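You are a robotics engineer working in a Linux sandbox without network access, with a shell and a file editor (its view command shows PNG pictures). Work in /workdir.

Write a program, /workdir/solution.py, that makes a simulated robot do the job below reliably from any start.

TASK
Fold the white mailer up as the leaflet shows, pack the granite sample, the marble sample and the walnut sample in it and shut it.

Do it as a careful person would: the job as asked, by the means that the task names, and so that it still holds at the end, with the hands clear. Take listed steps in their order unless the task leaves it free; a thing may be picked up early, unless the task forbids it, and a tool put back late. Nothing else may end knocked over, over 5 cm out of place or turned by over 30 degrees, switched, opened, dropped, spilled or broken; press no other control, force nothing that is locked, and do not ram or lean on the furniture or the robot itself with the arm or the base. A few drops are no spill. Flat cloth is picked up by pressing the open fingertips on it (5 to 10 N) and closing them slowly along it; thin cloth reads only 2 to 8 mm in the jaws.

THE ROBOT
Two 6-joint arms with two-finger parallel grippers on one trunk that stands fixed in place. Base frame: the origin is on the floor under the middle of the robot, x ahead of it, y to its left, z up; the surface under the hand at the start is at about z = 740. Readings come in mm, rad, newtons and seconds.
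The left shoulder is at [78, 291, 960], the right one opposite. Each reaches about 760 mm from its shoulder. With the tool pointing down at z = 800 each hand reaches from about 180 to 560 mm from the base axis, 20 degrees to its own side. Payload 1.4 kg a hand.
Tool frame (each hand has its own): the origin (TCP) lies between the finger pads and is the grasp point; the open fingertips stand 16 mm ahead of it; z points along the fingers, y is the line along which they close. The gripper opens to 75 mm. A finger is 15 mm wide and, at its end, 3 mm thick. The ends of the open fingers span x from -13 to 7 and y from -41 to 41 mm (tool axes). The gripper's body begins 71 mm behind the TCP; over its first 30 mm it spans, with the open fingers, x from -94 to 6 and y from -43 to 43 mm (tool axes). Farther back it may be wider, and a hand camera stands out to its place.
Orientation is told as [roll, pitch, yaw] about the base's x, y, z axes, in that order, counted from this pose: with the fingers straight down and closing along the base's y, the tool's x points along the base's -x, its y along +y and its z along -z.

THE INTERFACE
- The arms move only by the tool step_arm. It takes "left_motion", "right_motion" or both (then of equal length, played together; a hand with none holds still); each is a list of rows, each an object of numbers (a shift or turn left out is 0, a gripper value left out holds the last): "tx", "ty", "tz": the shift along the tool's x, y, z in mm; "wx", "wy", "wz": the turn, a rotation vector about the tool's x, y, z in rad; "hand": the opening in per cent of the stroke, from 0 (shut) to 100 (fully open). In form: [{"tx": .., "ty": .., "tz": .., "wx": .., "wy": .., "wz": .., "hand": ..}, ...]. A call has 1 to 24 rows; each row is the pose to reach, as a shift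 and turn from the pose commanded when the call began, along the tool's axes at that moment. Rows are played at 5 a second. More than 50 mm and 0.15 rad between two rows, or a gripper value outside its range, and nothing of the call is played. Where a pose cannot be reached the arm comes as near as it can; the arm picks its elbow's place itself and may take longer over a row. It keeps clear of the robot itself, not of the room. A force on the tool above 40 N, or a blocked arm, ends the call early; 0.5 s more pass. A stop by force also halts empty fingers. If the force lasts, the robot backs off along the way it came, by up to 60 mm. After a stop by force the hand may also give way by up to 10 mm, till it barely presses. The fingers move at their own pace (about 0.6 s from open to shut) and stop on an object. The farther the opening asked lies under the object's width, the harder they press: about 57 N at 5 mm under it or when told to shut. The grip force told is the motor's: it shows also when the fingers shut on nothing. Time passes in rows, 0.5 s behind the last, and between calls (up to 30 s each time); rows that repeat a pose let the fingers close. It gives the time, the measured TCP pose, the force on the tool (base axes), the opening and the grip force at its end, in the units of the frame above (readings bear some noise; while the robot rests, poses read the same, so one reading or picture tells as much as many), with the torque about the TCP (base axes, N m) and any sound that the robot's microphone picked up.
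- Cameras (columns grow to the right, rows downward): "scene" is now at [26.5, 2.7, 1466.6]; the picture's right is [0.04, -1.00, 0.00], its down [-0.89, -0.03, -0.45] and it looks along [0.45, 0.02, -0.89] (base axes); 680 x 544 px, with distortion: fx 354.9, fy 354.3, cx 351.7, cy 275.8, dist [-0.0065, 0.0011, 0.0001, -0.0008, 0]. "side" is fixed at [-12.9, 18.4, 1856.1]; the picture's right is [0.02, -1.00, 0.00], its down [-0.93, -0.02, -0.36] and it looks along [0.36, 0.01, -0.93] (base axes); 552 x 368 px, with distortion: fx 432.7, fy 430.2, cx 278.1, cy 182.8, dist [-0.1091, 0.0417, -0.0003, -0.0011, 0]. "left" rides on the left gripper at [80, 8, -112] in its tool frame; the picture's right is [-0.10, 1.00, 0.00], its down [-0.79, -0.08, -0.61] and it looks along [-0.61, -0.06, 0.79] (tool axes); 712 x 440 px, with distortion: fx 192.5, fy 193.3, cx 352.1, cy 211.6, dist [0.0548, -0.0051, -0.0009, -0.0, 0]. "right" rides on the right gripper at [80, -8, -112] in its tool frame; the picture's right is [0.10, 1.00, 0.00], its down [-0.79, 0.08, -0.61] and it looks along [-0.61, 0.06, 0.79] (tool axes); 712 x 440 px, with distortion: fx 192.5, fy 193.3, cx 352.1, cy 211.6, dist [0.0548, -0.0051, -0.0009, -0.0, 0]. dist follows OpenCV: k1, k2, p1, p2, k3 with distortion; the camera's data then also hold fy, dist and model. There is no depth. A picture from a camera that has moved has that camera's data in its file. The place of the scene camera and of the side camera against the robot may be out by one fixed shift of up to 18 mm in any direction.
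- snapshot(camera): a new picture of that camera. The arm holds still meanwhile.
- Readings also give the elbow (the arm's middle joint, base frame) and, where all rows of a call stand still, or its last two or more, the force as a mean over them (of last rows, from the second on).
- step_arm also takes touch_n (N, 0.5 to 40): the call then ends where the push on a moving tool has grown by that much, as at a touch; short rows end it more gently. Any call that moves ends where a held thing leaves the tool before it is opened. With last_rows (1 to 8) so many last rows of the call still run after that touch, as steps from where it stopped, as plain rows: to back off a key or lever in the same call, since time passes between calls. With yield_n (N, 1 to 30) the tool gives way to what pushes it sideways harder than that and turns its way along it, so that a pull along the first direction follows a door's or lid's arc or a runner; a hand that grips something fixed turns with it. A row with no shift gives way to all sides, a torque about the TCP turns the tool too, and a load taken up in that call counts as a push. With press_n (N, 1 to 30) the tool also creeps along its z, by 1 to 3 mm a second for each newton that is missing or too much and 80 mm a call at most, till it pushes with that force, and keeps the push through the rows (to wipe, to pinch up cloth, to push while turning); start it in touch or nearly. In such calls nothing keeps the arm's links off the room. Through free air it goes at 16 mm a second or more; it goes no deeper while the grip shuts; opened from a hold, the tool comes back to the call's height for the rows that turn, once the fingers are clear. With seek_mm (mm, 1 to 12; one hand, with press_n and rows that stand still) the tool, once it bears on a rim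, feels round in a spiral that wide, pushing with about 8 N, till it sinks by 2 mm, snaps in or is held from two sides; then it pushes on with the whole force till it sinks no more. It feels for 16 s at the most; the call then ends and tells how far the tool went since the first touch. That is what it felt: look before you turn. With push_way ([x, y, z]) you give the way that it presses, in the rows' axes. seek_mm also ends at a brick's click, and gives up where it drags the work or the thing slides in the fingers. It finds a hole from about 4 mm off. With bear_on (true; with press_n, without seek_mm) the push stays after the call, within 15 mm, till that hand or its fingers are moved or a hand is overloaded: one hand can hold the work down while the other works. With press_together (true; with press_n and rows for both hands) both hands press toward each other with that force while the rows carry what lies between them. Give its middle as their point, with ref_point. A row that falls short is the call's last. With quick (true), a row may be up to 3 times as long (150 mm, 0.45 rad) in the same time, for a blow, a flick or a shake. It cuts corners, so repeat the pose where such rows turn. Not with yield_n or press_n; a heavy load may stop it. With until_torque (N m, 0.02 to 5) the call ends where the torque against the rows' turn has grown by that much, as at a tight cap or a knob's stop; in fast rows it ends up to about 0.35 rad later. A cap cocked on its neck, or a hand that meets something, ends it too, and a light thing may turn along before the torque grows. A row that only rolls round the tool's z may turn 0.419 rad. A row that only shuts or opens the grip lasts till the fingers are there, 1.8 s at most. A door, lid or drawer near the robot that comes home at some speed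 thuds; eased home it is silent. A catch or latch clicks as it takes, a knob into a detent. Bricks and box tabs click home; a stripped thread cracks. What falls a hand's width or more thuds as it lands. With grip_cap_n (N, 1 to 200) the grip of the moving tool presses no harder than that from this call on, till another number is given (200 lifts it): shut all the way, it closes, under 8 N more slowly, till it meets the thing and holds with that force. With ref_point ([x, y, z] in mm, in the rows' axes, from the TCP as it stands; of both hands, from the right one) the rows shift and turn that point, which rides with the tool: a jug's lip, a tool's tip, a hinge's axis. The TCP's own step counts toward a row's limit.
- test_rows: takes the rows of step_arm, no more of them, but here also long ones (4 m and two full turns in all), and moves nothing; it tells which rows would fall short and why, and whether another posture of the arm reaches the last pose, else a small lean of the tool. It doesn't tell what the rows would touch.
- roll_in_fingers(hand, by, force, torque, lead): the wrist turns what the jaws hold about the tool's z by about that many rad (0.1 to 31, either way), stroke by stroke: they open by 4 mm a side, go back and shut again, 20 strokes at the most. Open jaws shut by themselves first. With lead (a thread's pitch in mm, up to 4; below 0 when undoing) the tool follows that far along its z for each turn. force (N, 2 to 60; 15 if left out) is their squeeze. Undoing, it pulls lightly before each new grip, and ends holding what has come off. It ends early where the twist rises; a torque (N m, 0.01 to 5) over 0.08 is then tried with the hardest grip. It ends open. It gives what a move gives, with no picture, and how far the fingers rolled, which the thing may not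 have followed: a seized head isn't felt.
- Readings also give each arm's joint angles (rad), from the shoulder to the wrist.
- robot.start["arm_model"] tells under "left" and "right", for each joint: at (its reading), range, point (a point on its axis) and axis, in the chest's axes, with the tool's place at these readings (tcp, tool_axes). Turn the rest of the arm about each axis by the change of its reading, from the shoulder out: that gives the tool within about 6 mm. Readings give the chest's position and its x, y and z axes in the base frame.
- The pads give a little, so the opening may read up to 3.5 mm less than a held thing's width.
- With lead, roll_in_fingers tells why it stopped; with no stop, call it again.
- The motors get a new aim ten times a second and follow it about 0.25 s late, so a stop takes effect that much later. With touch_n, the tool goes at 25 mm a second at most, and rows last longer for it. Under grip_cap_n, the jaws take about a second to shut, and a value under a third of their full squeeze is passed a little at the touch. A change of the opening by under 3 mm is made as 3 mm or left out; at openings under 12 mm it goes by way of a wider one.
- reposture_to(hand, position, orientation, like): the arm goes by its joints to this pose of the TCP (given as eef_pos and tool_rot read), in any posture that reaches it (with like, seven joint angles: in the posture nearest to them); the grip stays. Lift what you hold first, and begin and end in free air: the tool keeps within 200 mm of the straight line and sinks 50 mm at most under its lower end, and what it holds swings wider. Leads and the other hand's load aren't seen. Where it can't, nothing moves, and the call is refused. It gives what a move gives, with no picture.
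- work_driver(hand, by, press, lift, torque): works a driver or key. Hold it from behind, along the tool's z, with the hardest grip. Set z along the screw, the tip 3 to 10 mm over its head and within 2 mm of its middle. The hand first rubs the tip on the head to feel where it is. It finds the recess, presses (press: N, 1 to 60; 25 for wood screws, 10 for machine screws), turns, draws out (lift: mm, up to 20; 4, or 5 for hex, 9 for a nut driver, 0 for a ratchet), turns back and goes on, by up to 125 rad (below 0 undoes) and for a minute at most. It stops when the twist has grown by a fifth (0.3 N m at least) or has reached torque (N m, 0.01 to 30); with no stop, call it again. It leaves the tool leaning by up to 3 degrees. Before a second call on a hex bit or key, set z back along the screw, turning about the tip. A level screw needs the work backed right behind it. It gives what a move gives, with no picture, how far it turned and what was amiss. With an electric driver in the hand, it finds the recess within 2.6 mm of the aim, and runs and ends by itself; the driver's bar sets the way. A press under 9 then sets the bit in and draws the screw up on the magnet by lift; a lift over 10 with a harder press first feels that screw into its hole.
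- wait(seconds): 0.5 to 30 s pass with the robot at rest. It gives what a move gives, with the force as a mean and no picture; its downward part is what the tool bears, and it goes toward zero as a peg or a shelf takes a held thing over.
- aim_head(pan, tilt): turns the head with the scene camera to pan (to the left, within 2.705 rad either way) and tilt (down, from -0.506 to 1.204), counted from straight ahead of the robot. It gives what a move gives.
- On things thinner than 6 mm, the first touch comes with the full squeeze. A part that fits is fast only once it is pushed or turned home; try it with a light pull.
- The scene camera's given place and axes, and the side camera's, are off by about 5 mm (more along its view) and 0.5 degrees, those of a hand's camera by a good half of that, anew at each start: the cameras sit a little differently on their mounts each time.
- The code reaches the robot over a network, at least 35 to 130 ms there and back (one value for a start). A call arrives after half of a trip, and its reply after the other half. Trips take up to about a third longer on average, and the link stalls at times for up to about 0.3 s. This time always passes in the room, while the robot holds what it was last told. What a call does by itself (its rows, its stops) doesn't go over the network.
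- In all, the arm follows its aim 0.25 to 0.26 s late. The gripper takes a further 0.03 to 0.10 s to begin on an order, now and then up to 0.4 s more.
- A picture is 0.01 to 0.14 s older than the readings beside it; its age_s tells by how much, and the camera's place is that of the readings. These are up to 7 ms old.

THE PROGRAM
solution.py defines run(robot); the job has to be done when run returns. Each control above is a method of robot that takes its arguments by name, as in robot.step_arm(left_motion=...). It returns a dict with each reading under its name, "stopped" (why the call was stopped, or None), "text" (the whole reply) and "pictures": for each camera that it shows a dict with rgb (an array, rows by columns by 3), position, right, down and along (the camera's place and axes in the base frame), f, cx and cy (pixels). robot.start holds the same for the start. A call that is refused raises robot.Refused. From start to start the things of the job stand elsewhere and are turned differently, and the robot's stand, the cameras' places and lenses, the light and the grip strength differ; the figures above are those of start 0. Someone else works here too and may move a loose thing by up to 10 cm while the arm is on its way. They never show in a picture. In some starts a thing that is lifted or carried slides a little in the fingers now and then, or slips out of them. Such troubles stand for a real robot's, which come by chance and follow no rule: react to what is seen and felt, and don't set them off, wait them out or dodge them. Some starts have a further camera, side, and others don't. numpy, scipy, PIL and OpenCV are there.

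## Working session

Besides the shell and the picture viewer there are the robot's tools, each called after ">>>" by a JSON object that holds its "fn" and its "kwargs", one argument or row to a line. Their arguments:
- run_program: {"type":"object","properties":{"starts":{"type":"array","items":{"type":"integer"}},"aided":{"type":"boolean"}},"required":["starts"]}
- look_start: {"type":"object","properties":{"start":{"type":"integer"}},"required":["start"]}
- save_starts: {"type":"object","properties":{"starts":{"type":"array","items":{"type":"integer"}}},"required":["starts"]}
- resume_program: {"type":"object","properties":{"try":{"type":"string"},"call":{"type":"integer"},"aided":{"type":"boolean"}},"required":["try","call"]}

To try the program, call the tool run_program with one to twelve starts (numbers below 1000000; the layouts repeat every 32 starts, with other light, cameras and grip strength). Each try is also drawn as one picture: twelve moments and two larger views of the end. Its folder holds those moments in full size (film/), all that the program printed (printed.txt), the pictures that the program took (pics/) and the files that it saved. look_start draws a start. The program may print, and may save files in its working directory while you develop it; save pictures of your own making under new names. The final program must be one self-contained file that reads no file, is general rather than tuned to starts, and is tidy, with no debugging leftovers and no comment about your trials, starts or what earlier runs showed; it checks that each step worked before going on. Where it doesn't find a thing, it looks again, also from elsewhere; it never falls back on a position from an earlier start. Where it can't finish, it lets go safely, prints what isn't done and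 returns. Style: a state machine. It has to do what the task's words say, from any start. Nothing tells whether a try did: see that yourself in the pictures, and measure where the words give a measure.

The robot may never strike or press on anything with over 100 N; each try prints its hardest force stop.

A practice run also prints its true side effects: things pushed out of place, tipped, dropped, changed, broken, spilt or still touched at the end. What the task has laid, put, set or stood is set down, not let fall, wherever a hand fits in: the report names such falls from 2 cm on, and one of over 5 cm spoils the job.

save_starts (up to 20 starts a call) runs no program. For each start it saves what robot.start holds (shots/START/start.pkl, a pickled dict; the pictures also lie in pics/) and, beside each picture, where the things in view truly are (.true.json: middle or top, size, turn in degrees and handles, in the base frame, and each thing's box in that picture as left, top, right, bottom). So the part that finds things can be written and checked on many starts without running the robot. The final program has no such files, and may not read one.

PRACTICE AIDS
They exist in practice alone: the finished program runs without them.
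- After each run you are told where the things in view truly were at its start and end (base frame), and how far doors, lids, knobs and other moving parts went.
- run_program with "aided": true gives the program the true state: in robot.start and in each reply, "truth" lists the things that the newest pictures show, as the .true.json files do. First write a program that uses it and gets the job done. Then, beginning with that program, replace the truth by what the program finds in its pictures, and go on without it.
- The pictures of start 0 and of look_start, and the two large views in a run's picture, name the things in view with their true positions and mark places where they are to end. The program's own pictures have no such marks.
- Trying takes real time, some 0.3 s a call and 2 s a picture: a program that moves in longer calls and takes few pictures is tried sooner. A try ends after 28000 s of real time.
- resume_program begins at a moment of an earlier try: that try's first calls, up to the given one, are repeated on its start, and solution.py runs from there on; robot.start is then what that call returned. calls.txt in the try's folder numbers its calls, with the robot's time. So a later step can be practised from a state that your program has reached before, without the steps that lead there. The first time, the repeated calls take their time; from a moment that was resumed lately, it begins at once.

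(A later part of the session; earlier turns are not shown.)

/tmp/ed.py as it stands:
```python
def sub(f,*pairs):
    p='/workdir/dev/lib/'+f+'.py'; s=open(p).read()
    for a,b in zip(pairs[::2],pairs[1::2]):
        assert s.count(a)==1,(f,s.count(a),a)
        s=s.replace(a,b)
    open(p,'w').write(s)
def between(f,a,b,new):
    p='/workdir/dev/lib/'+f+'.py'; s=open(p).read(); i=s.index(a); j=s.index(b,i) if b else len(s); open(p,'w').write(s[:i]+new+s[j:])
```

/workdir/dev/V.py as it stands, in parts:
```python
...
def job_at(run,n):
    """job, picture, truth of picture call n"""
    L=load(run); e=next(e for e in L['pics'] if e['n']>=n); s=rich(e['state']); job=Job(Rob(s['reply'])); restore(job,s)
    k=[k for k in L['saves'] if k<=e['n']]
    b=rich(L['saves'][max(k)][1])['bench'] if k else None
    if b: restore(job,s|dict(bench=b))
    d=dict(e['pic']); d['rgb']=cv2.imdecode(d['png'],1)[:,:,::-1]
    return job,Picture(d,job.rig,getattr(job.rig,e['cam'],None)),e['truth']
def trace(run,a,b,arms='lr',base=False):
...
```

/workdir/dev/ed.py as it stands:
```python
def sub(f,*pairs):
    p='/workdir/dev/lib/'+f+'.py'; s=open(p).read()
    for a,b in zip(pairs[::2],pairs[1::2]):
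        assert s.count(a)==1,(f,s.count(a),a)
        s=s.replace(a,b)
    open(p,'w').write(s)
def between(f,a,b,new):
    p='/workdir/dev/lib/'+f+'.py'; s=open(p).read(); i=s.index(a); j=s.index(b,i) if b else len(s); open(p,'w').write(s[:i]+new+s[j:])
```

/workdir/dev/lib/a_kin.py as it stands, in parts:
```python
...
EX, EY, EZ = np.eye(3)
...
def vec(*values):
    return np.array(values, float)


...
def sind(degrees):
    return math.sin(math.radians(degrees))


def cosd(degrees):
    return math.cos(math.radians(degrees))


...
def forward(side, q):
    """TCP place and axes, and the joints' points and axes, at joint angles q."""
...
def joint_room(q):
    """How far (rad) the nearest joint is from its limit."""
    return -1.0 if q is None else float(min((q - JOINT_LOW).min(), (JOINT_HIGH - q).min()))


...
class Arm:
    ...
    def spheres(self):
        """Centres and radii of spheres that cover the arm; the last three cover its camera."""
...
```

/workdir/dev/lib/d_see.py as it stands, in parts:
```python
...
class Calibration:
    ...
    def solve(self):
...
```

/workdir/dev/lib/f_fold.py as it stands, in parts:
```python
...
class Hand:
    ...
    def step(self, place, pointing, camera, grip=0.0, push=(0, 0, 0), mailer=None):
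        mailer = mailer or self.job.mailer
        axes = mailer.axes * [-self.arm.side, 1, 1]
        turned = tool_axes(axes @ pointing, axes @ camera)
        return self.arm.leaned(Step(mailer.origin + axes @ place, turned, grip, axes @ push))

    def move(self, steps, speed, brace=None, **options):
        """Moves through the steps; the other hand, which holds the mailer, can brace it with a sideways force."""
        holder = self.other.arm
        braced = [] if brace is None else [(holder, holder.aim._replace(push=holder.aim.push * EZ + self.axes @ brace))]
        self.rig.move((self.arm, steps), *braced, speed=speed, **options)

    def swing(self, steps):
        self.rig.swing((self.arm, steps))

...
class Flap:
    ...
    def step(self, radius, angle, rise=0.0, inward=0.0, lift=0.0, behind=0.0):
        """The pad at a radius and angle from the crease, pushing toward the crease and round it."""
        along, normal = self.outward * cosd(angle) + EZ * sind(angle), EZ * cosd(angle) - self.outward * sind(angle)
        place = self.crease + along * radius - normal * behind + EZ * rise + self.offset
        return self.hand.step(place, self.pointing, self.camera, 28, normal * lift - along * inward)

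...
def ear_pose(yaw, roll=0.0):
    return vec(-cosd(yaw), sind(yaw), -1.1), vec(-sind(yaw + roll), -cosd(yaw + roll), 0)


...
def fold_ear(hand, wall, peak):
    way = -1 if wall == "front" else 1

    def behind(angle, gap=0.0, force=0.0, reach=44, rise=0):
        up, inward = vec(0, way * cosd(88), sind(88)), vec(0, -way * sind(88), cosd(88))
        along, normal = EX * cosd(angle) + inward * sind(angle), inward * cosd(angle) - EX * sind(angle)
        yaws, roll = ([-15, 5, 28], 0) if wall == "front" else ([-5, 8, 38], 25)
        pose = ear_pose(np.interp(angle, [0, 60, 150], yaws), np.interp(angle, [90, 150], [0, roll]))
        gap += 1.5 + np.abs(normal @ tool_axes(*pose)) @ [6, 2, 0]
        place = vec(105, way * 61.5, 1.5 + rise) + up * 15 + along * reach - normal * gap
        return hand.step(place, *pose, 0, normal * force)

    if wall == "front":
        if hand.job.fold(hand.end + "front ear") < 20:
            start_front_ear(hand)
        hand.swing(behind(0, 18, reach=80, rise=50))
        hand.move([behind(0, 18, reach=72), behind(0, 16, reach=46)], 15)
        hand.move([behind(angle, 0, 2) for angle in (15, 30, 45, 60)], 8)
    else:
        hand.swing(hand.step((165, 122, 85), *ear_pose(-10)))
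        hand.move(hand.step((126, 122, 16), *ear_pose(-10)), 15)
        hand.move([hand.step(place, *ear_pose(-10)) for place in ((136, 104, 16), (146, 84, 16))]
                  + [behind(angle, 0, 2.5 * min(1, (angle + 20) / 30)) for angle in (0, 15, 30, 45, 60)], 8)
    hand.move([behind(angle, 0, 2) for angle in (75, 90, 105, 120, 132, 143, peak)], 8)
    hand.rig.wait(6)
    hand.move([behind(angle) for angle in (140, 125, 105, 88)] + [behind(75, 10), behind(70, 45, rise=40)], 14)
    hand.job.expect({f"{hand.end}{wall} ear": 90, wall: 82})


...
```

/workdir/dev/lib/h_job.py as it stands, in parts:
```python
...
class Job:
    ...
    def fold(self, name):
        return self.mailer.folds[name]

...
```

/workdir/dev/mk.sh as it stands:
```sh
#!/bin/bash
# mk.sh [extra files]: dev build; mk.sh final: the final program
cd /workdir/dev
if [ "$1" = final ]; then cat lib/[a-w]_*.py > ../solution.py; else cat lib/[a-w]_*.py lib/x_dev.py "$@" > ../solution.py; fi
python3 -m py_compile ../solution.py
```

```bash
cd /workdir/dev; cat > /tmp/e.py <<'E'
exec(open('/workdir/dev/ed.py').read())
sub('f_fold','''        hand.swing(hand.step((165, 122, 85), *ear_pose(-10)))
        hand.move(hand.step((126, 122, 16), *ear_pose(-10)), 15)
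        hand.move([hand.step(place, *ear_pose(-10)) for place in ((136, 104, 16), (146, 84, 16))]
''','''        Y = 82 - 57 * sind(min(hand.job.fold(hand.end + "back ear"), -20))  # no farther back: the leaflet may be near
        hand.swing(hand.step((170, Y, 85), *ear_pose(0)))
        hand.move(hand.step((136, Y, 16), *ear_pose(0)), 15)
        hand.move([hand.step((146, 84, 16), *ear_pose(-10))]
''')
E
python3 /tmp/e.py; cat > /tmp/t.py <<'E'
exec(open('/workdir/dev/V.py').read())
trace('085_start42',644,657)
print()
trace('085_start64',616,628)
job,_,_=job_at('085_start42',260)
x,y,yaw,w,h,lean=573.4,197.7,-3.7,419.7,303.1,31.4
u=vec(-sind(yaw),cosd(yaw),0); f=vec(cosd(yaw),sind(yaw),0); up=EZ*cosd(lean)+f*sind(lean); o=vec(x,y,740)
G=(o+np.linspace(0,w,60)[:,None,None]*u+np.linspace(0,h,60)[None,:,None]*up).reshape(-1,3)
h=job.left;a=h.arm
for pl,yw in (((126,122,16),-10),((170,104,85),0),((136,104,16),0),((146,84,16),-10),((149,69,16),-5)):
    s=h.step(pl,*ear_pose(yw)); q=a.solve(s); a.joints=q; a.read=forward(1,q)[:2]; a.gap=0
    cs,rs=a.spheres(); d=cdist(cs,G).min(1)-rs; print(pl,d.min(),d.argmin(),d[:14].min(),joint_room(q))
E
python3 /tmp/t.py; sed -n 712,718p ../runs/055_start6/calls.txt;  grep -B6 -A3 leant ../runs/055_start6/log.txt | cut -c1-200
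```

```text
644 l aim[105.  -15.   65.1] at[106.1 -14.9  63.4] F[ 1  0 22] g0 r aim[ 39.3 -27.6 115.7] at[ 39.7 -27.1 114.9] F[0 3 1] g0
645 l aim[105.  -15.   65.1] at[106.  -14.9  63.4] F[ 0  0 21] g0 r aim[ 39.3 -27.6 115.7] at[ 39.7 -27.3 114.7] F[0 2 2] g0
646 l aim[105.  -15.   65.1] at[105.9 -14.9  63.4] F[ 1  0 21] g0 r aim[ 39.1  44.7 170.6] at[ 39.   45.1 172.2] F[ 0 -4  1] g0
647 l aim[105.  -15.   65.1] at[105.9 -14.9  63.4] F[ 0  1 21] g0 r aim[  7.8 -30.4 203.9] at[  8.5 -32.4 203.9] F[0 0 0] g54
650 l aim[ 99.6 -15.3  69.1] at[ 99.6 -15.3  69.1] F[0 0 2] g0 r aim[ -4.1 -39.9 109.7] at[ -4.1 -39.9 109.7] F[-1 -2  1] g32
651 l aim[100.4 -13.4  68.3] at[100.4 -13.4  68.3] F[ 0 -1  0] g0 r aim[ -4.6 -44.3 108.5] at[ -4.6 -44.3 108.5] F[-1 -1  0] g32
652 l aim[100.4 -13.4  68.3] at[100.8 -13.1  67.9] F[0 0 0] g0 r aim[ -4.1 -39.9 109.7] at[ -4.2 -43.1 109.1] F[ 0 -4  3] g32
653 l aim[104.2 -16.5  65.1] at[105.  -15.3  61.2] F[-1  0 23] g0 r aim[ -4.1 -39.9 109.7] at[ -4.3 -42.7 109.2] F[-1 -3  2] g32
654 l aim[104.2 -16.5  65.1] at[104.8 -13.   60.6] F[-2 -1 20] g0 r aim[ -8.6 -46.8  85. ] at[ -6.9 -41.2  89.6] F[ 1 -6  7] g30
655 l aim[104.2 -16.5  65.1] at[104.7 -13.1  60.7] F[-1  0 21] g0 r aim[ -8.9 -66.6  69.4] at[ -9.5 -60.7  71.5] F[3 0 3] g60
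656 l aim[129.2 -16.1 105.1] at[131.2 -17.6 102.1] F[-1 -1 -2] g0 r aim[ -8.9 -66.6  69.4] at[ -8.8 -62.   70.6] F[-1  1  2] g60
657 l aim[129.2 -16.1 105.1] at[131.4 -17.3 102.3] F[-1  0 -2] g0 r aim[ -8.9 -68.1  52. ] at[ -4.5 -67.6  51.2] F[ 0 -9 23] g61

616 l aim[105.  -15.   65.1] at[107.  -18.5  63.1] F[ 2 -1 24] g0 r aim[ 39.3  43.2 170.6] at[ 40.6  43.9 171.4] F[ 1 -6  1] g0
617 l aim[105.  -15.   65.1] at[107.  -18.5  63.1] F[ 2  1 25] g0 r aim[  8.2 -32.  203.9] at[  9.  -31.9 204. ] F[-3  4  2] g54
620 l aim[104.6 -14.6  65.1] at[106.5 -18.   63.1] F[ 2  1 26] g0 r aim[ -8.6 -43.2  85. ] at[ -4.6 -39.   86.7] F[ 2 -4  5] g31
621 l aim[104.6 -14.6  65.1] at[106.5 -18.1  63.1] F[ 3  2 24] g0 r aim[ -8.7 -63.   69.4] at[ -6.6 -59.6  71.2] F[1 2 4] g60
622 l aim[129.6 -14.5 105.1] at[130.1 -16.6 103.7] F[-1  1 -2] g0 r aim[ -8.7 -63.   69.4] at[ -6.5 -60.6  69.1] F[3 1 3] g60
623 l aim[129.6 -14.5 105.1] at[130.1 -16.5 103.6] F[ 0  1 -1] g0 r aim[ -8.7 -64.5  52. ] at[ -0.4 -69.   45.7] F[ 2  0 12] g60
624 l aim[129.6 -14.5 105.1] at[130.1 -16.3 103.8] F[ 0  0 -2] g0 r aim[ -8.7 -64.5  52. ] at[ -0.3 -68.9  45.7] F[ 1  0 13] g60
625 l aim[129.6 -14.5 105.1] at[130.1 -16.  104. ] F[-1  1 -2] g0 r aim[  8.1 -31.9 196.3] at[  8.9 -31.7 196.8] F[ 1 -2 -1] g54
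626 l aim[129.6 -14.5 105.1] at[130.1 -16.  104. ] F[-1  1 -1] g0 r aim[ 10.  -32.2 203.9] at[ 11.7 -31.7 204. ] F[-1  1  0] g54
627 l aim[234.  -52.5 130. ] at[231.7 -52.6 128.3] F[1 2 0] g0 r aim[235.6 -30.9 130. ] at[237.9 -29.2 129.6] F[0 3 0] g0
628 l aim[234.  -52.5 130. ] at[237.5  11.8 120.2] F[ 0 -4  0] g75 r aim[235.6 -30.9 130. ] at[232.8  34.6 120.1] F[-1 -5  0] g75
(126, 122, 16) -4.490397272353391 35 26.014099270326085 0.45017110324566234
(170, 104, 85) 63.56871289928813 31 99.37408712544874 0.6077228785670408
(136, 104, 16) 24.94314044900986 35 60.42964738828276 0.7930130127529875
(146, 84, 16) 29.624376088000567 35 60.21941895267764 0.6403747337351793
(149, 69, 16) 48.9908479937381 35 82.17812467664865 0.7842685949794467
712 1218.9 s step_arm
713 1219.7 s step_arm
714 1220.5 s step_arm
715 1221.3 s step_arm
716 1223.4 s step_arm
717 1226.0 s step_arm
718 1226.1 s snapshot
[680]    locate marble [640. 270. 132.] 0.30 [637. 264. 749. 133.]
[680]    TROUBLE <run_path>.Trouble: the marble sample is not where it was ['pack_sample 1750', 'draw_sample 1728', 'approach 1709']
[697]    = [390.9 -16.7 -92.3]/[386. -17. -92.] front=88/90 back=91/90 rw=-9/-7  gra=in[-51.   4.]/[390.  33. 752.   0.] mar=?/[637. 264. 749. 133.] wal=[ 579. -371.   64.]/[ 572. -373.  749.   63.]
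[697] >>> find samples 2 t=1202 real=1951
[705]    = [391.7 -17.6 -92.2]/[386. -17. -92.] front=88/90 back=91/90 rw=-9/-7  gra=in[-51.   4.]/[390.  33. 752.   0.] mar=[642. 266. 132.]/[637. 264. 749. 133.] wal=[ 579. -371.   64.]/[ 572. -373.
[705] >>> place mailer 4 t=1210 real=1964
[716]    ! step_arm ['the right forearm leant on something, up to 8 N']
[720]    track 3 share 0.84 moved 16.1 [392.7 -13.7 -92.2]
[720]    = [392.7 -13.7 -92.2]/[387. -12. -92.] front=88/90 back=92/90 rw=-10/-7 
[720] >>> pack marble 3 t=1226 real=1990
```

```bash
cd /workdir/dev; ./mk.sh && grep -n "leaflet may be near" ../solution.py
```

```text
1309:        Y = 82 - 57 * sind(min(hand.job.fold(hand.end + "back ear"), -20))  # no farther back: the leaflet may be near
```

>>> {"fn": "run_program", "kwargs": {
  "starts": [71,74,96,66,67,68,70,72,73,79],
  "aided": true
}}

```text
start 71: the program ran to its end; ended at 1114 s after 607 calls; force stops 0; side effects: none; picture: runs/086_start71/film.png
truly, at the start (base frame, mm): white mailer middle [419.0, -106.0, 741.0], turned -94.0 degrees; granite sample middle [469.0, 372.0, 749.0], turned 48.0 degrees; white mailer inside top [423.0, -106.0, 743.0], turned -94.0 degrees; marble sample middle [417.0, 262.0, 749.0], turned -72.0 degrees; walnut sample middle [344.0, -436.0, 749.0], turned 119.0 degrees; white mailer left front ear middle [336.0, 32.0, 741.0], turned to -0.0 degrees (shut 90.0, open 0.0); white mailer front wall middle [326.0, -100.0, 741.0], turned to 0.0 degrees (shut 90.0, open 0.0); white mailer left inner wall middle [432.0, 103.0, 741.0], turned to 0.0 degrees (shut 90.0, open 0.0); white mailer right front ear middle [319.0, -232.0, 741.0], turned to -0.0 degrees (shut 90.0, open 0.0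); white mailer left wall top middle [430.0, 69.0, 741.0], turned to 0.0 degrees (shut 90.0, open 0.0); white mailer left outer wall middle [428.0, 34.0, 741.0], turned to 0.0 degrees (shut 90.0, open 0.0); white mailer right outer wall middle [410.0, -246.0, 741.0], turned to 0.0 degrees (shut 90.0, open 0.0); white mailer right wall top middle [407.0, -280.0, 741.0], turned to 0.0 degrees (shut 90.0, open 0.0); white mailer right inner wall middle [405.0, -315.0, 741.0], turned to 0.0 degrees (shut 90.0, open 0.0); white mailer left back ear middle [519.0, 20.0, 741.0], turned to 0.0 degrees (shut 90.0, open 0.0); white mailer back wall middle [512.0, -112.0, 741.0], turned to -0.0 degrees (shut 90.0, open 0.0)
truly, at the end (base frame, mm): white mailer middle [373.0, -18.0, 741.0], turned -91.0 degrees; granite sample middle [375.0, 31.0, 752.0], turned 88.0 degrees; white mailer inside top [377.0, -18.0, 743.0], turned -91.0 degrees; marble sample middle [375.0, -17.0, 752.0], turned -93.0 degrees; walnut sample middle [379.0, -69.0, 752.0], turned 91.0 degrees; white mailer right wall top middle [372.0, -123.0, 804.0], turned to 92.7 degrees (shut 90.0, open 0.0); white mailer left wall top middle [374.0, 87.0, 804.0], turned to 92.4 degrees (shut 90.0, open 0.0); white mailer right outer wall middle [371.0, -127.0, 773.0], turned to 89.6 degrees (shut 90.0, open 0.0); white mailer right back ear middle [405.0, -124.0, 771.0], turned to 89.6 degrees (shut 90.0, open 0.0); white mailer right inner wall middle [372.0, -119.0, 773.0], turned to 86.6 degrees (shut 90.0, open 0.0); white mailer left outer wall middle [374.0, 90.0, 773.0], turned to 89.6 degrees (shut 90.0, open 0.0); white mailer right lid wing middle [372.0, -113.0, 779.0], turned to 95.7 degrees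 (shut 90.0, open 0.0); white mailer right front ear middle [337.0, -123.0, 772.0], turned to 89.5 degrees (shut 90.0, open 0.0); white mailer left back ear middle [407.0, 87.0, 771.0], turned to 89.6 degrees (shut 90.0, open 0.0); white mailer left inner wall middle [374.0, 83.0, 773.0], turned to 86.9 degrees (shut 90.0, open 0.0); white mailer left lid wing middle [374.0, 77.0, 779.0], turned to 95.5 degrees (shut 90.0, open 0.0)
truly, parts that move: white mailer left front ear turns from 90 (shut) to 0 (open) degrees: -0 at the start, -72.6 to 157.8 on the way, 89.7 at the end; white mailer front wall turns from 90 (shut) to 0 (open) degrees: 0 at the start, 0 to 159.3 on the way, 89.4 at the end; white mailer left inner wall turns from 90 (shut) to 0 (open) degrees: 0 at the start, 0 to 109.7 on the way, 86.9 at the end; white mailer right front ear turns from 90 (shut) to 0 (open) degrees: -0 at the start, -72.6 to 158 on the way, 89.5 at the end; white mailer left wall top turns from 90 (shut) to 0 (open) degrees: 0 at the start, 0 to 98.6 on the way, 92.4 at the end; white mailer left outer wall turns from 90 (shut) to 0 (open) degrees: 0 at the start, -0.1 to 90.5 on the way, 89.6 at the end; white mailer right outer wall turns from 90 (shut) to 0 (open) degrees: 0 at the start, 0 to 90.5 on the way, 89.6 at the end; white mailer right wall top turns from 90 (shut) to 0 (open) degrees: 0 at the start, 0 to 99.3 on the way, 92.7 at the end
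end None {}

start 74: the program ran to its end; ended at 1178 s after 642 calls; force stops 1, the hardest at 40 N; side effects: none; picture: runs/086_start74/film.png
truly, at the start (base frame, mm): white mailer middle [283.0, 25.0, 741.0], turned -80.0 degrees; granite sample middle [222.0, 404.0, 749.0], turned -110.0 degrees; white mailer inside top [287.0, 26.0, 743.0], turned -80.0 degrees; marble sample middle [409.0, 321.0, 749.0], turned -87.0 degrees; walnut sample middle [479.0, -182.0, 749.0], turned -68.0 degrees; white mailer right outer wall middle [307.0, -113.0, 741.0], turned to 0.0 degrees (shut 90.0, open 0.0); white mailer left inner wall middle [248.0, 231.0, 741.0], turned to 0.0 degrees (shut 90.0, open 0.0); white mailer right front ear middle [216.0, -121.0, 741.0], turned to -0.0 degrees (shut 90.0, open 0.0); white mailer left wall top middle [254.0, 197.0, 741.0], turned to 0.0 degrees (shut 90.0, open 0.0); white mailer right wall top middle [313.0, -147.0, 741.0], turned to 0.0 degrees (shut 90.0, open 0.0); white mailer front wall middle [192.0, 9.0, 741.0], turned to 0.0 degrees (shut 90.0, open 0.0); white mailer left outer wall middle [260.0, 163.0, 741.0], turned to 0.0 degrees (shut 90.0, open 0.0); white mailer left back ear middle [351.0, 171.0, 741.0], turned to 0.0 degrees (shut 90.0, open 0.0); white mailer right inner wall middle [319.0, -181.0, 741.0], turned to 0.0 degrees (shut 90.0, open 0.0); white mailer right back ear middle [396.0, -90.0, 741.0], turned to 0.0 degrees (shut 90.0, open 0.0); white mailer back wall middle [375.0, 41.0, 741.0], turned to -0.0 degrees (shut 90.0, open 0.0)
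truly, at the end (base frame, mm): white mailer middle [385.0, -17.0, 741.0], turned -88.0 degrees; granite sample middle [387.0, 34.0, 752.0], turned -89.0 degrees; white mailer inside top [389.0, -17.0, 743.0], turned -88.0 degrees; marble sample middle [389.0, -16.0, 752.0], turned -90.0 degrees; walnut sample middle [394.0, -69.0, 752.0], turned -86.0 degrees; white mailer right wall top middle [388.0, -122.0, 805.0], turned to 89.6 degrees (shut 90.0, open 0.0); white mailer left wall top middle [382.0, 88.0, 804.0], turned to 93.0 degrees (shut 90.0, open 0.0); white mailer right outer wall middle [388.0, -125.0, 773.0], turned to 89.6 degrees (shut 90.0, open 0.0); white mailer right back ear middle [422.0, -121.0, 771.0], turned to 89.6 degrees (shut 90.0, open 0.0); white mailer right inner wall middle [388.0, -118.0, 774.0], turned to 89.7 degrees (shut 90.0, open 0.0); white mailer right lid wing middle [388.0, -111.0, 779.0], turned to 97.7 degrees (shut 90.0, open 0.0); white mailer left outer wall middle [382.0, 92.0, 773.0], turned to 89.6 degrees (shut 90.0, open 0.0); white mailer left back ear middle [415.0, 89.0, 771.0], turned to 89.6 degrees (shut 90.0, open 0.0); white mailer left inner wall middle [382.0, 85.0, 773.0], turned to 86.3 degrees (shut 90.0, open 0.0); white mailer left lid wing middle [383.0, 78.0, 779.0], turned to 96.4 degrees (shut 90.0, open 0.0); white mailer left front ear middle [347.0, 87.0, 772.0], turned to 89.6 degrees (shut 90.0, open 0.0)
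truly, parts that move: white mailer right outer wall turns from 90 (shut) to 0 (open) degrees: 0 at the start, 0 to 90.4 on the way, 89.6 at the end; white mailer left inner wall turns from 90 (shut) to 0 (open) degrees: 0 at the start, 0 to 109.7 on the way, 86.3 at the end; white mailer right front ear turns from 90 (shut) to 0 (open) degrees: -0 at the start, -73.7 to 156.5 on the way, 89.5 at the end; white mailer left wall top turns from 90 (shut) to 0 (open) degrees: 0 at the start, 0 to 98.7 on the way, 93 at the end; white mailer right wall top turns from 90 (shut) to 0 (open) degrees: 0 at the start, -0.2 to 99 on the way, 89.6 at the end; white mailer front wall turns from 90 (shut) to 0 (open) degrees: 0 at the start, 0 to 159.6 on the way, 89.4 at the end; white mailer left outer wall turns from 90 (shut) to 0 (open) degrees: 0 at the start, -0.1 to 90.5 on the way, 89.6 at the end; white mailer left back ear turns from 90 (shut) to 0 (open) degrees: 0 at the start, -46.6 to 161.8 on the way, 89.6 at the end
end None {'pack granite': 1}

start 96: the program ran to its end; ended at 1168 s after 615 calls; force stops 0; side effects: none; picture: runs/086_start96/film.png
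truly, at the start (base frame, mm): white mailer middle [340.0, -38.0, 741.0], turned -83.0 degrees; granite sample middle [283.0, 331.0, 749.0], turned -8.0 degrees; white mailer inside top [344.0, -37.0, 743.0], turned -83.0 degrees; marble sample middle [475.0, 270.0, 749.0], turned -80.0 degrees; walnut sample middle [514.0, -388.0, 749.0], turned 160.0 degrees; white mailer front wall middle [248.0, -49.0, 741.0], turned to 0.0 degrees (shut 90.0, open 0.0); white mailer right outer wall middle [358.0, -176.0, 741.0], turned to 0.0 degrees (shut 90.0, open 0.0); white mailer right front ear middle [266.0, -180.0, 741.0], turned to -0.0 degrees (shut 90.0, open 0.0); white mailer back wall middle [432.0, -26.0, 741.0], turned to -0.0 degrees (shut 90.0, open 0.0); white mailer right wall top middle [362.0, -211.0, 741.0], turned to 0.0 degrees (shut 90.0, open 0.0); white mailer right back ear middle [448.0, -157.0, 741.0], turned to 0.0 degrees (shut 90.0, open 0.0); white mailer left inner wall middle [313.0, 170.0, 741.0], turned to 0.0 degrees (shut 90.0, open 0.0); white mailer left wall top middle [318.0, 136.0, 741.0], turned to 0.0 degrees (shut 90.0, open 0.0); white mailer right inner wall middle [366.0, -245.0, 741.0], turned to 0.0 degrees (shut 90.0, open 0.0); white mailer left outer wall middle [322.0, 101.0, 741.0], turned to 0.0 degrees (shut 90.0, open 0.0); white mailer left front ear middle [232.0, 82.0, 741.0], turned to -0.0 degrees (shut 90.0, open 0.0)
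truly, at the end (base frame, mm): white mailer middle [365.0, -13.0, 741.0], turned -93.0 degrees; granite sample middle [372.0, 37.0, 752.0], turned -93.0 degrees; white mailer inside top [369.0, -13.0, 743.0], turned -93.0 degrees; marble sample middle [374.0, -13.0, 752.0], turned -94.0 degrees; walnut sample middle [371.0, -66.0, 752.0], turned 89.0 degrees; white mailer right wall top middle [360.0, -118.0, 804.0], turned to 91.5 degrees (shut 90.0, open 0.0); white mailer left wall top middle [370.0, 92.0, 804.0], turned to 94.9 degrees (shut 90.0, open 0.0); white mailer right outer wall middle [360.0, -121.0, 773.0], turned to 89.6 degrees (shut 90.0, open 0.0); white mailer right back ear middle [393.0, -119.0, 771.0], turned to 89.6 degrees (shut 90.0, open 0.0); white mailer left outer wall middle [371.0, 96.0, 773.0], turned to 89.6 degrees (shut 90.0, open 0.0); white mailer right inner wall middle [360.0, -114.0, 773.0], turned to 87.8 degrees (shut 90.0, open 0.0); white mailer right lid wing middle [361.0, -108.0, 779.0], turned to 92.9 degrees (shut 90.0, open 0.0); white mailer left back ear middle [404.0, 91.0, 771.0], turned to 89.6 degrees (shut 90.0, open 0.0); white mailer left inner wall middle [370.0, 89.0, 773.0], turned to 85.5 degrees (shut 90.0, open 0.0); white mailer left lid wing middle [370.0, 81.0, 779.0], turned to 97.1 degrees (shut 90.0, open 0.0); white mailer lid middle [366.0, -13.0, 802.0], turned to 91.3 degrees (shut 90.0, open 0.0)
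truly, parts that move: white mailer front wall turns from 90 (shut) to 0 (open) degrees: 0 at the start, 0 to 159.3 on the way, 89.3 at the end; white mailer right outer wall turns from 90 (shut) to 0 (open) degrees: 0 at the start, 0 to 90.4 on the way, 89.6 at the end; white mailer right front ear turns from 90 (shut) to 0 (open) degrees: -0 at the start, -72.8 to 156.9 on the way, 89.5 at the end; white mailer back wall turns from 90 (shut) to 0 (open) degrees: -0 at the start, -0 to 153.6 on the way, 90.9 at the end; white mailer right wall top turns from 90 (shut) to 0 (open) degrees: 0 at the start, 0 to 98.8 on the way, 91.5 at the end; white mailer right back ear turns from 90 (shut) to 0 (open) degrees: 0 at the start, -49.8 to 156.8 on the way, 89.6 at the end; white mailer left inner wall turns from 90 (shut) to 0 (open) degrees: 0 at the start, -1.2 to 109.6 on the way, 85.5 at the end; white mailer left wall top turns from 90 (shut) to 0 (open) degrees: 0 at the start, 0 to 98.6 on the way, 94.9 at the end
end None {'clear bench': 1}

start 66: the program ran to its end; ended at 1270 s after 653 calls; force stops 0; side effects: none; picture: runs/086_start66/film.png
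truly, at the start (base frame, mm): white mailer middle [405.0, 173.0, 741.0], turned -116.0 degrees; granite sample middle [275.0, 417.0, 749.0], turned -57.0 degrees; white mailer inside top [409.0, 171.0, 743.0], turned -116.0 degrees; marble sample middle [572.0, 421.0, 749.0], turned -2.0 degrees; walnut sample middle [374.0, -319.0, 749.0], turned -135.0 degrees; white mailer left front ear middle [381.0, 332.0, 741.0], turned to -0.0 degrees (shut 90.0, open 0.0); white mailer right inner wall middle [314.0, -15.0, 741.0], turned to 0.0 degrees (shut 90.0, open 0.0); white mailer right wall top middle [329.0, 16.0, 741.0], turned to 0.0 degrees (shut 90.0, open 0.0); white mailer right outer wall middle [344.0, 47.0, 741.0], turned to 0.0 degrees (shut 90.0, open 0.0); white mailer right front ear middle [265.0, 94.0, 741.0], turned to -0.0 degrees (shut 90.0, open 0.0); white mailer left outer wall middle [466.0, 299.0, 741.0], turned to 0.0 degrees (shut 90.0, open 0.0); white mailer left wall top middle [482.0, 330.0, 741.0], turned to 0.0 degrees (shut 90.0, open 0.0); white mailer front wall middle [322.0, 214.0, 741.0], turned to 0.0 degrees (shut 90.0, open 0.0); white mailer left inner wall middle [497.0, 361.0, 741.0], turned to 0.0 degrees (shut 90.0, open 0.0); white mailer right back ear middle [430.0, 14.0, 741.0], turned to 0.0 degrees (shut 90.0, open 0.0); white mailer left back ear middle [546.0, 252.0, 741.0], turned to 0.0 degrees (shut 90.0, open 0.0)
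truly, at the end (base frame, mm): white mailer middle [392.0, -8.0, 741.0], turned -89.0 degrees; granite sample middle [395.0, 44.0, 752.0], turned -91.0 degrees; marble sample middle [398.0, -5.0, 752.0], turned -90.0 degrees; walnut sample middle [399.0, -57.0, 752.0], turned -89.0 degrees; white mailer left wall top middle [390.0, 97.0, 804.0], turned to 92.9 degrees (shut 90.0, open 0.0); white mailer right wall top middle [395.0, -113.0, 804.0], turned to 92.8 degrees (shut 90.0, open 0.0); white mailer left outer wall middle [390.0, 101.0, 773.0], turned to 89.6 degrees (shut 90.0, open 0.0); white mailer right outer wall middle [395.0, -116.0, 773.0], turned to 89.6 degrees (shut 90.0, open 0.0); white mailer left back ear middle [424.0, 98.0, 771.0], turned to 89.6 degrees (shut 90.0, open 0.0); white mailer left inner wall middle [390.0, 94.0, 773.0], turned to 86.5 degrees (shut 90.0, open 0.0); white mailer left lid wing middle [391.0, 88.0, 779.0], turned to 94.4 degrees (shut 90.0, open 0.0); white mailer left front ear middle [356.0, 97.0, 772.0], turned to 89.6 degrees (shut 90.0, open 0.0); white mailer right inner wall middle [395.0, -109.0, 773.0], turned to 86.5 degrees (shut 90.0, open 0.0); white mailer right front ear middle [361.0, -114.0, 772.0], turned to 89.5 degrees (shut 90.0, open 0.0); white mailer right lid wing middle [395.0, -102.0, 779.0], turned to 95.6 degrees (shut 90.0, open 0.0); white mailer lid middle [393.0, -8.0, 802.0], turned to 91.5 degrees (shut 90.0, open 0.0)
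truly, parts that move: white mailer left front ear turns from 90 (shut) to 0 (open) degrees: -0 at the start, -77 to 157.4 on the way, 89.6 at the end; white mailer right inner wall turns from 90 (shut) to 0 (open) degrees: 0 at the start, 0 to 107.8 on the way, 86.5 at the end; white mailer right wall top turns from 90 (shut) to 0 (open) degrees: 0 at the start, 0 to 99.2 on the way, 92.8 at the end; white mailer right outer wall turns from 90 (shut) to 0 (open) degrees: 0 at the start, 0 to 90.5 on the way, 89.6 at the end; white mailer right front ear turns from 90 (shut) to 0 (open) degrees: -0 at the start, -77 to 156.8 on the way, 89.5 at the end; white mailer left outer wall turns from 90 (shut) to 0 (open) degrees: 0 at the start, -0.1 to 90.4 on the way, 89.6 at the end; white mailer left wall top turns from 90 (shut) to 0 (open) degrees: 0 at the start, 0 to 99 on the way, 92.9 at the end; white mailer front wall turns from 90 (shut) to 0 (open) degrees: 0 at the start, 0 to 160.6 on the way, 89.4 at the end
end None {'place mailer': 1, 'pack granite': 1, 'shut lid': 1}

start 67: the program ran to its end; ended at 1292 s after 679 calls; force stops 0; side effects: none; picture: runs/086_start67/film.png
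truly, at the start (base frame, mm): white mailer middle [355.0, -81.0, 741.0], turned -143.0 degrees; granite sample middle [499.0, 224.0, 749.0], turned -163.0 degrees; white mailer inside top [357.0, -84.0, 743.0], turned -143.0 degrees; marble sample middle [360.0, 250.0, 749.0], turned -23.0 degrees; walnut sample middle [249.0, -346.0, 749.0], turned -53.0 degrees; white mailer right outer wall middle [242.0, -165.0, 741.0], turned to 0.0 degrees (shut 90.0, open 0.0); white mailer back wall middle [410.0, -156.0, 741.0], turned to -0.0 degrees (shut 90.0, open 0.0); white mailer right back ear middle [303.0, -234.0, 741.0], turned to 0.0 degrees (shut 90.0, open 0.0); white mailer right wall top middle [214.0, -185.0, 741.0], turned to 0.0 degrees (shut 90.0, open 0.0); white mailer front wall middle [299.0, -7.0, 741.0], turned to 0.0 degrees (shut 90.0, open 0.0); white mailer right front ear middle [194.0, -86.0, 741.0], turned to -0.0 degrees (shut 90.0, open 0.0); white mailer right inner wall middle [187.0, -206.0, 741.0], turned to 0.0 degrees (shut 90.0, open 0.0); white mailer lid middle [465.0, -229.0, 741.0], turned to -0.0 degrees (shut 90.0, open 0.0); white mailer right lid wing middle [369.0, -302.0, 741.0], turned to 0.0 degrees (shut 90.0, open 0.0); white mailer left outer wall middle [467.0, 3.0, 741.0], turned to 0.0 degrees (shut 90.0, open 0.0); white mailer left front ear middle [406.0, 72.0, 741.0], turned to -0.0 degrees (shut 90.0, open 0.0)
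truly, at the end (base frame, mm): white mailer middle [370.0, -15.0, 741.0], turned -90.0 degrees; granite sample middle [489.0, 329.0, 749.0], turned -150.0 degrees; white mailer inside top [374.0, -15.0, 743.0], turned -90.0 degrees; marble sample middle [353.0, 327.0, 749.0], turned -9.0 degrees; walnut sample middle [349.0, -411.0, 749.0], turned -60.0 degrees; white mailer left wall top middle [371.0, 134.0, 793.0], turned to 33.8 degrees (shut 90.0, open 0.0); white mailer left inner wall middle [371.0, 106.0, 809.0], turned to 72.8 degrees (shut 90.0, open 0.0); white mailer left lid wing middle [434.0, 104.0, 865.0], turned to 7.7 degrees (shut 90.0, open 0.0); white mailer right inner wall middle [368.0, -224.0, 742.0], turned to -0.0 degrees (shut 90.0, open 0.0); white mailer left outer wall middle [371.0, 114.0, 766.0], turned to 49.6 degrees (shut 90.0, open 0.0); white mailer left front ear middle [337.0, 90.0, 772.0], turned to 89.4 degrees (shut 90.0, open 0.0); white mailer right lid wing middle [424.0, -133.0, 866.0], turned to 28.5 degrees (shut 90.0, open 0.0); white mailer right wall top middle [369.0, -190.0, 742.0], turned to 0.0 degrees (shut 90.0, open 0.0); white mailer left back ear middle [406.0, 89.0, 773.0], turned to 90.7 degrees (shut 90.0, open 0.0); white mailer right outer wall middle [369.0, -155.0, 742.0], turned to 0.5 degrees (shut 90.0, open 0.0); white mailer right front ear middle [335.0, -119.0, 772.0], turned to 92.4 degrees (shut 90.0, open 0.0)
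truly, parts that move: white mailer right outer wall turns from 90 (shut) to 0 (open) degrees: 0 at the start, 0 to 0.6 on the way, 0.5 at the end; white mailer back wall turns from 90 (shut) to 0 (open) degrees: -0 at the start, -0 to 153.4 on the way, 87.6 at the end; white mailer right back ear turns from 90 (shut) to 0 (open) degrees: 0 at the start, -49.1 to 159.6 on the way, 93.2 at the end; white mailer right wall top turns from 90 (shut) to 0 (open) degrees: 0 at the start, 0 to 0.1 on the way, 0 at the end; white mailer front wall turns from 90 (shut) to 0 (open) degrees: 0 at the start, 0 to 159.7 on the way, 90.1 at the end; white mailer right front ear turns from 90 (shut) to 0 (open) degrees: -0 at the start, -73.9 to 158.1 on the way, 92.4 at the end; white mailer right inner wall turns from 90 (shut) to 0 (open) degrees: 0 at the start, 0 to 0 on the way, -0 at the end; white mailer lid turns from 90 (shut) to 0 (open) degrees: -0 at the start, -5.4 to 6.3 on the way, 0.9 at the end
end square walls {'clear bench': 2, 'square walls': 4, 'left side': 4}

start 68: the program ran to its end; ended at 1198 s after 657 calls; force stops 0; side effects: none; picture: runs/086_start68/film.png
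truly, at the start (base frame, mm): white mailer middle [405.0, -99.0, 741.0], turned -75.0 degrees; granite sample middle [289.0, 268.0, 749.0], turned 132.0 degrees; white mailer inside top [409.0, -98.0, 743.0], turned -75.0 degrees; marble sample middle [259.0, 404.0, 749.0], turned -34.0 degrees; walnut sample middle [197.0, -192.0, 749.0], turned 3.0 degrees; white mailer left inner wall middle [352.0, 104.0, 741.0], turned to 0.0 degrees (shut 90.0, open 0.0); white mailer left wall top middle [361.0, 71.0, 741.0], turned to 0.0 degrees (shut 90.0, open 0.0); white mailer front wall middle [315.0, -122.0, 741.0], turned to 0.0 degrees (shut 90.0, open 0.0); white mailer left outer wall middle [370.0, 37.0, 741.0], turned to 0.0 degrees (shut 90.0, open 0.0); white mailer left front ear middle [283.0, 6.0, 741.0], turned to -0.0 degrees (shut 90.0, open 0.0); white mailer right front ear middle [349.0, -250.0, 741.0], turned to -0.0 degrees (shut 90.0, open 0.0); white mailer left back ear middle [460.0, 52.0, 741.0], turned to 0.0 degrees (shut 90.0, open 0.0); white mailer right outer wall middle [440.0, -234.0, 741.0], turned to 0.0 degrees (shut 90.0, open 0.0); white mailer back wall middle [495.0, -75.0, 741.0], turned to -0.0 degrees (shut 90.0, open 0.0); white mailer right wall top middle [449.0, -268.0, 741.0], turned to 0.0 degrees (shut 90.0, open 0.0); white mailer left lid wing middle [554.0, 64.0, 741.0], turned to 0.0 degrees (shut 90.0, open 0.0)
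truly, at the end (base frame, mm): white mailer middle [374.0, -38.0, 741.0], turned -90.0 degrees; granite sample middle [371.0, 18.0, 752.0], turned 89.0 degrees; white mailer inside top [378.0, -38.0, 743.0], turned -90.0 degrees; marble sample middle [381.0, -35.0, 752.0], turned -91.0 degrees; walnut sample middle [378.0, -87.0, 752.0], turned 90.0 degrees; white mailer right wall top middle [373.0, -143.0, 804.0], turned to 91.6 degrees (shut 90.0, open 0.0); white mailer left wall top middle [375.0, 67.0, 804.0], turned to 92.7 degrees (shut 90.0, open 0.0); white mailer right outer wall middle [373.0, -147.0, 773.0], turned to 89.6 degrees (shut 90.0, open 0.0); white mailer left outer wall middle [375.0, 70.0, 773.0], turned to 89.6 degrees (shut 90.0, open 0.0); white mailer left back ear middle [408.0, 67.0, 771.0], turned to 89.6 degrees (shut 90.0, open 0.0); white mailer right inner wall middle [373.0, -140.0, 773.0], turned to 87.8 degrees (shut 90.0, open 0.0); white mailer left inner wall middle [375.0, 63.0, 773.0], turned to 86.6 degrees (shut 90.0, open 0.0); white mailer right lid wing middle [374.0, -132.0, 779.0], turned to 97.3 degrees (shut 90.0, open 0.0); white mailer left lid wing middle [375.0, 57.0, 779.0], turned to 94.4 degrees (shut 90.0, open 0.0); white mailer right front ear middle [339.0, -143.0, 772.0], turned to 89.5 degrees (shut 90.0, open 0.0); white mailer left front ear middle [340.0, 67.0, 772.0], turned to 89.5 degrees (shut 90.0, open 0.0)
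truly, parts that move: white mailer left inner wall turns from 90 (shut) to 0 (open) degrees: 0 at the start, 0 to 110.1 on the way, 86.6 at the end; white mailer left wall top turns from 90 (shut) to 0 (open) degrees: 0 at the start, 0 to 97.9 on the way, 92.7 at the end; white mailer front wall turns from 90 (shut) to 0 (open) degrees: 0 at the start, 0 to 159.5 on the way, 89.4 at the end; white mailer left outer wall turns from 90 (shut) to 0 (open) degrees: 0 at the start, -0.1 to 90.4 on the way, 89.6 at the end; white mailer left front ear turns from 90 (shut) to 0 (open) degrees: -0 at the start, -73.3 to 157.2 on the way, 89.5 at the end; white mailer right front ear turns from 90 (shut) to 0 (open) degrees: -0 at the start, -73.3 to 158.9 on the way, 89.5 at the end; white mailer left back ear turns from 90 (shut) to 0 (open) degrees: 0 at the start, -52.6 to 156.7 on the way, 89.6 at the end; white mailer right outer wall turns from 90 (shut) to 0 (open) degrees: 0 at the start, 0 to 90.4 on the way, 89.6 at the end
end None {'pack marble': 1, 'pack walnut': 1}

start 70: the program ran to its end; ended at 1363 s after 731 calls; force stops 0; side effects: none; picture: runs/086_start70/film.png
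truly, at the start (base frame, mm): white mailer middle [453.0, -138.0, 741.0], turned 2.0 degrees; granite sample middle [389.0, 235.0, 749.0], turned -35.0 degrees; white mailer inside top [452.0, -134.0, 743.0], turned 2.0 degrees; marble sample middle [637.0, 264.0, 749.0], turned 43.0 degrees; walnut sample middle [572.0, -373.0, 749.0], turned -27.0 degrees; white mailer left lid wing middle [324.0, 42.0, 741.0], turned to 0.0 degrees (shut 90.0, open 0.0); white mailer tuck flap middle [441.0, 134.0, 741.0], turned to -0.0 degrees (shut 90.0, open 0.0); white mailer left wall top middle [278.0, -145.0, 741.0], turned to -0.0 degrees (shut 90.0, open 0.0); white mailer left outer wall middle [313.0, -144.0, 741.0], turned to -0.0 degrees (shut 90.0, open 0.0); white mailer lid middle [445.0, 46.0, 741.0], turned to -0.0 degrees (shut 90.0, open 0.0); white mailer left inner wall middle [244.0, -147.0, 741.0], turned to -0.0 degrees (shut 90.0, open 0.0); white mailer left back ear middle [316.0, -52.0, 741.0], turned to 0.0 degrees (shut 90.0, open 0.0); white mailer left front ear middle [324.0, -235.0, 741.0], turned to -0.0 degrees (shut 90.0, open 0.0); white mailer back wall middle [449.0, -45.0, 741.0], turned to -0.0 degrees (shut 90.0, open 0.0); white mailer front wall middle [457.0, -231.0, 741.0], turned to 0.0 degrees (shut 90.0, open 0.0); white mailer right lid wing middle [565.0, 53.0, 741.0], turned to 0.0 degrees (shut 90.0, open 0.0)
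truly, at the end (base frame, mm): white mailer middle [379.0, -13.0, 741.0], turned -92.0 degrees; granite sample middle [383.0, 37.0, 752.0], turned -93.0 degrees; marble sample middle [380.0, -11.0, 752.0], turned 88.0 degrees; walnut sample middle [381.0, -65.0, 752.0], turned -92.0 degrees; white mailer right wall top middle [375.0, -118.0, 804.0], turned to 92.8 degrees (shut 90.0, open 0.0); white mailer left wall top middle [383.0, 93.0, 804.0], turned to 91.7 degrees (shut 90.0, open 0.0); white mailer right outer wall middle [375.0, -121.0, 773.0], turned to 89.6 degrees (shut 90.0, open 0.0); white mailer left outer wall middle [383.0, 96.0, 773.0], turned to 89.6 degrees (shut 90.0, open 0.0); white mailer right back ear middle [409.0, -119.0, 771.0], turned to 89.6 degrees (shut 90.0, open 0.0); white mailer right inner wall middle [375.0, -114.0, 773.0], turned to 86.6 degrees (shut 90.0, open 0.0); white mailer right lid wing middle [376.0, -108.0, 779.0], turned to 93.8 degrees (shut 90.0, open 0.0); white mailer left inner wall middle [383.0, 89.0, 773.0], turned to 87.7 degrees (shut 90.0, open 0.0); white mailer left back ear middle [417.0, 91.0, 771.0], turned to 89.6 degrees (shut 90.0, open 0.0); white mailer left lid wing middle [383.0, 82.0, 779.0], turned to 95.6 degrees (shut 90.0, open 0.0); white mailer left front ear middle [349.0, 94.0, 772.0], turned to 89.6 degrees (shut 90.0, open 0.0); white mailer right front ear middle [341.0, -116.0, 772.0], turned to 89.5 degrees (shut 90.0, open 0.0)
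truly, parts that move: white mailer left lid wing turns from 90 (shut) to 0 (open) degrees: 0 at the start, -0.6 to 161.6 on the way, 95.6 at the end; white mailer tuck flap turns from 90 (shut) to 0 (open) degrees: -0 at the start, -0.1 to 113.7 on the way, 88.1 at the end; white mailer left wall top turns from 90 (shut) to 0 (open) degrees: -0 at the start, -0 to 98.6 on the way, 91.7 at the end; white mailer left outer wall turns from 90 (shut) to 0 (open) degrees: -0 at the start, -0.1 to 90.4 on the way, 89.6 at the end; white mailer lid turns from 90 (shut) to 0 (open) degrees: -0 at the start, -22.1 to 91.5 on the way, 91.5 at the end; white mailer left inner wall turns from 90 (shut) to 0 (open) degrees: -0 at the start, -0 to 110 on the way, 87.7 at the end; white mailer left back ear turns from 90 (shut) to 0 (open) degrees: 0 at the start, -55.5 to 157.7 on the way, 89.6 at the end; white mailer left front ear turns from 90 (shut) to 0 (open) degrees: -0 at the start, -75.2 to 157.3 on the way, 89.6 at the end
front wall: the mailer has moved
end None {'bring mailer': 1, 'place mailer': 2, 'front wall': 1, 'pack marble': 1, 'shut lid': 1}

start 72: the program ran to its end; ended at 1149 s after 590 calls; force stops 0; side effects: none; picture: runs/086_start72/film.png
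truly, at the start (base frame, mm): white mailer middle [452.0, -105.0, 741.0], turned -110.0 degrees; granite sample middle [453.0, 349.0, 749.0], turned -163.0 degrees; white mailer inside top [456.0, -106.0, 743.0], turned -110.0 degrees; marble sample middle [572.0, 286.0, 749.0], turned -86.0 degrees; walnut sample middle [573.0, -395.0, 749.0], turned -64.0 degrees; white mailer left front ear middle [411.0, 51.0, 741.0], turned to -0.0 degrees (shut 90.0, open 0.0); white mailer right front ear middle [320.0, -197.0, 741.0], turned to -0.0 degrees (shut 90.0, open 0.0); white mailer front wall middle [365.0, -73.0, 741.0], turned to 0.0 degrees (shut 90.0, open 0.0); white mailer right outer wall middle [404.0, -236.0, 741.0], turned to 0.0 degrees (shut 90.0, open 0.0); white mailer left outer wall middle [500.0, 27.0, 741.0], turned to 0.0 degrees (shut 90.0, open 0.0); white mailer left wall top middle [512.0, 59.0, 741.0], turned to 0.0 degrees (shut 90.0, open 0.0); white mailer right wall top middle [391.0, -269.0, 741.0], turned to 0.0 degrees (shut 90.0, open 0.0); white mailer left inner wall middle [524.0, 92.0, 741.0], turned to 0.0 degrees (shut 90.0, open 0.0); white mailer right inner wall middle [380.0, -301.0, 741.0], turned to 0.0 degrees (shut 90.0, open 0.0); white mailer right back ear middle [492.0, -261.0, 741.0], turned to 0.0 degrees (shut 90.0, open 0.0); white mailer back wall middle [539.0, -137.0, 741.0], turned to -0.0 degrees (shut 90.0, open 0.0)
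truly, at the end (base frame, mm): white mailer middle [379.0, -10.0, 741.0], turned -90.0 degrees; granite sample middle [382.0, 42.0, 752.0], turned -92.0 degrees; white mailer inside top [383.0, -10.0, 743.0], turned -90.0 degrees; marble sample middle [387.0, -10.0, 752.0], turned -92.0 degrees; walnut sample middle [381.0, -61.0, 752.0], turned -92.0 degrees; white mailer right wall top middle [379.0, -115.0, 805.0], turned to 86.6 degrees (shut 90.0, open 0.0); white mailer left wall top middle [378.0, 95.0, 804.0], turned to 92.9 degrees (shut 90.0, open 0.0); white mailer right outer wall middle [379.0, -119.0, 773.0], turned to 89.6 degrees (shut 90.0, open 0.0); white mailer right inner wall middle [379.0, -112.0, 774.0], turned to 92.7 degrees (shut 90.0, open 0.0); white mailer left outer wall middle [378.0, 98.0, 773.0], turned to 89.6 degrees (shut 90.0, open 0.0); white mailer right lid wing middle [379.0, -105.0, 779.0], turned to 95.1 degrees (shut 90.0, open 0.0); white mailer left back ear middle [412.0, 95.0, 771.0], turned to 89.6 degrees (shut 90.0, open 0.0); white mailer right front ear middle [344.0, -115.0, 772.0], turned to 89.5 degrees (shut 90.0, open 0.0); white mailer left inner wall middle [378.0, 91.0, 773.0], turned to 86.5 degrees (shut 90.0, open 0.0); white mailer left lid wing middle [379.0, 85.0, 779.0], turned to 94.1 degrees (shut 90.0, open 0.0); white mailer left front ear middle [344.0, 95.0, 772.0], turned to 89.6 degrees (shut 90.0, open 0.0)
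truly, parts that move: white mailer left front ear turns from 90 (shut) to 0 (open) degrees: -0 at the start, -75.6 to 158.6 on the way, 89.6 at the end; white mailer right front ear turns from 90 (shut) to 0 (open) degrees: -0 at the start, -75.6 to 158.6 on the way, 89.5 at the end; white mailer front wall turns from 90 (shut) to 0 (open) degrees: 0 at the start, 0 to 160.2 on the way, 89.3 at the end; white mailer right outer wall turns from 90 (shut) to 0 (open) degrees: 0 at the start, 0 to 90.5 on the way, 89.6 at the end; white mailer left outer wall turns from 90 (shut) to 0 (open) degrees: 0 at the start, -0.1 to 90.4 on the way, 89.6 at the end; white mailer left wall top turns from 90 (shut) to 0 (open) degrees: 0 at the start, 0 to 98.9 on the way, 92.9 at the end; white mailer right wall top turns from 90 (shut) to 0 (open) degrees: 0 at the start, 0 to 99.2 on the way, 86.6 at the end; white mailer left inner wall turns from 90 (shut) to 0 (open) degrees: 0 at the start, 0 to 109.8 on the way, 86.5 at the end
end None {'bring mailer': 1}

start 73: the program ran to its end; ended at 1201 s after 626 calls; force stops 0; side effects: none; picture: runs/086_start73/film.png
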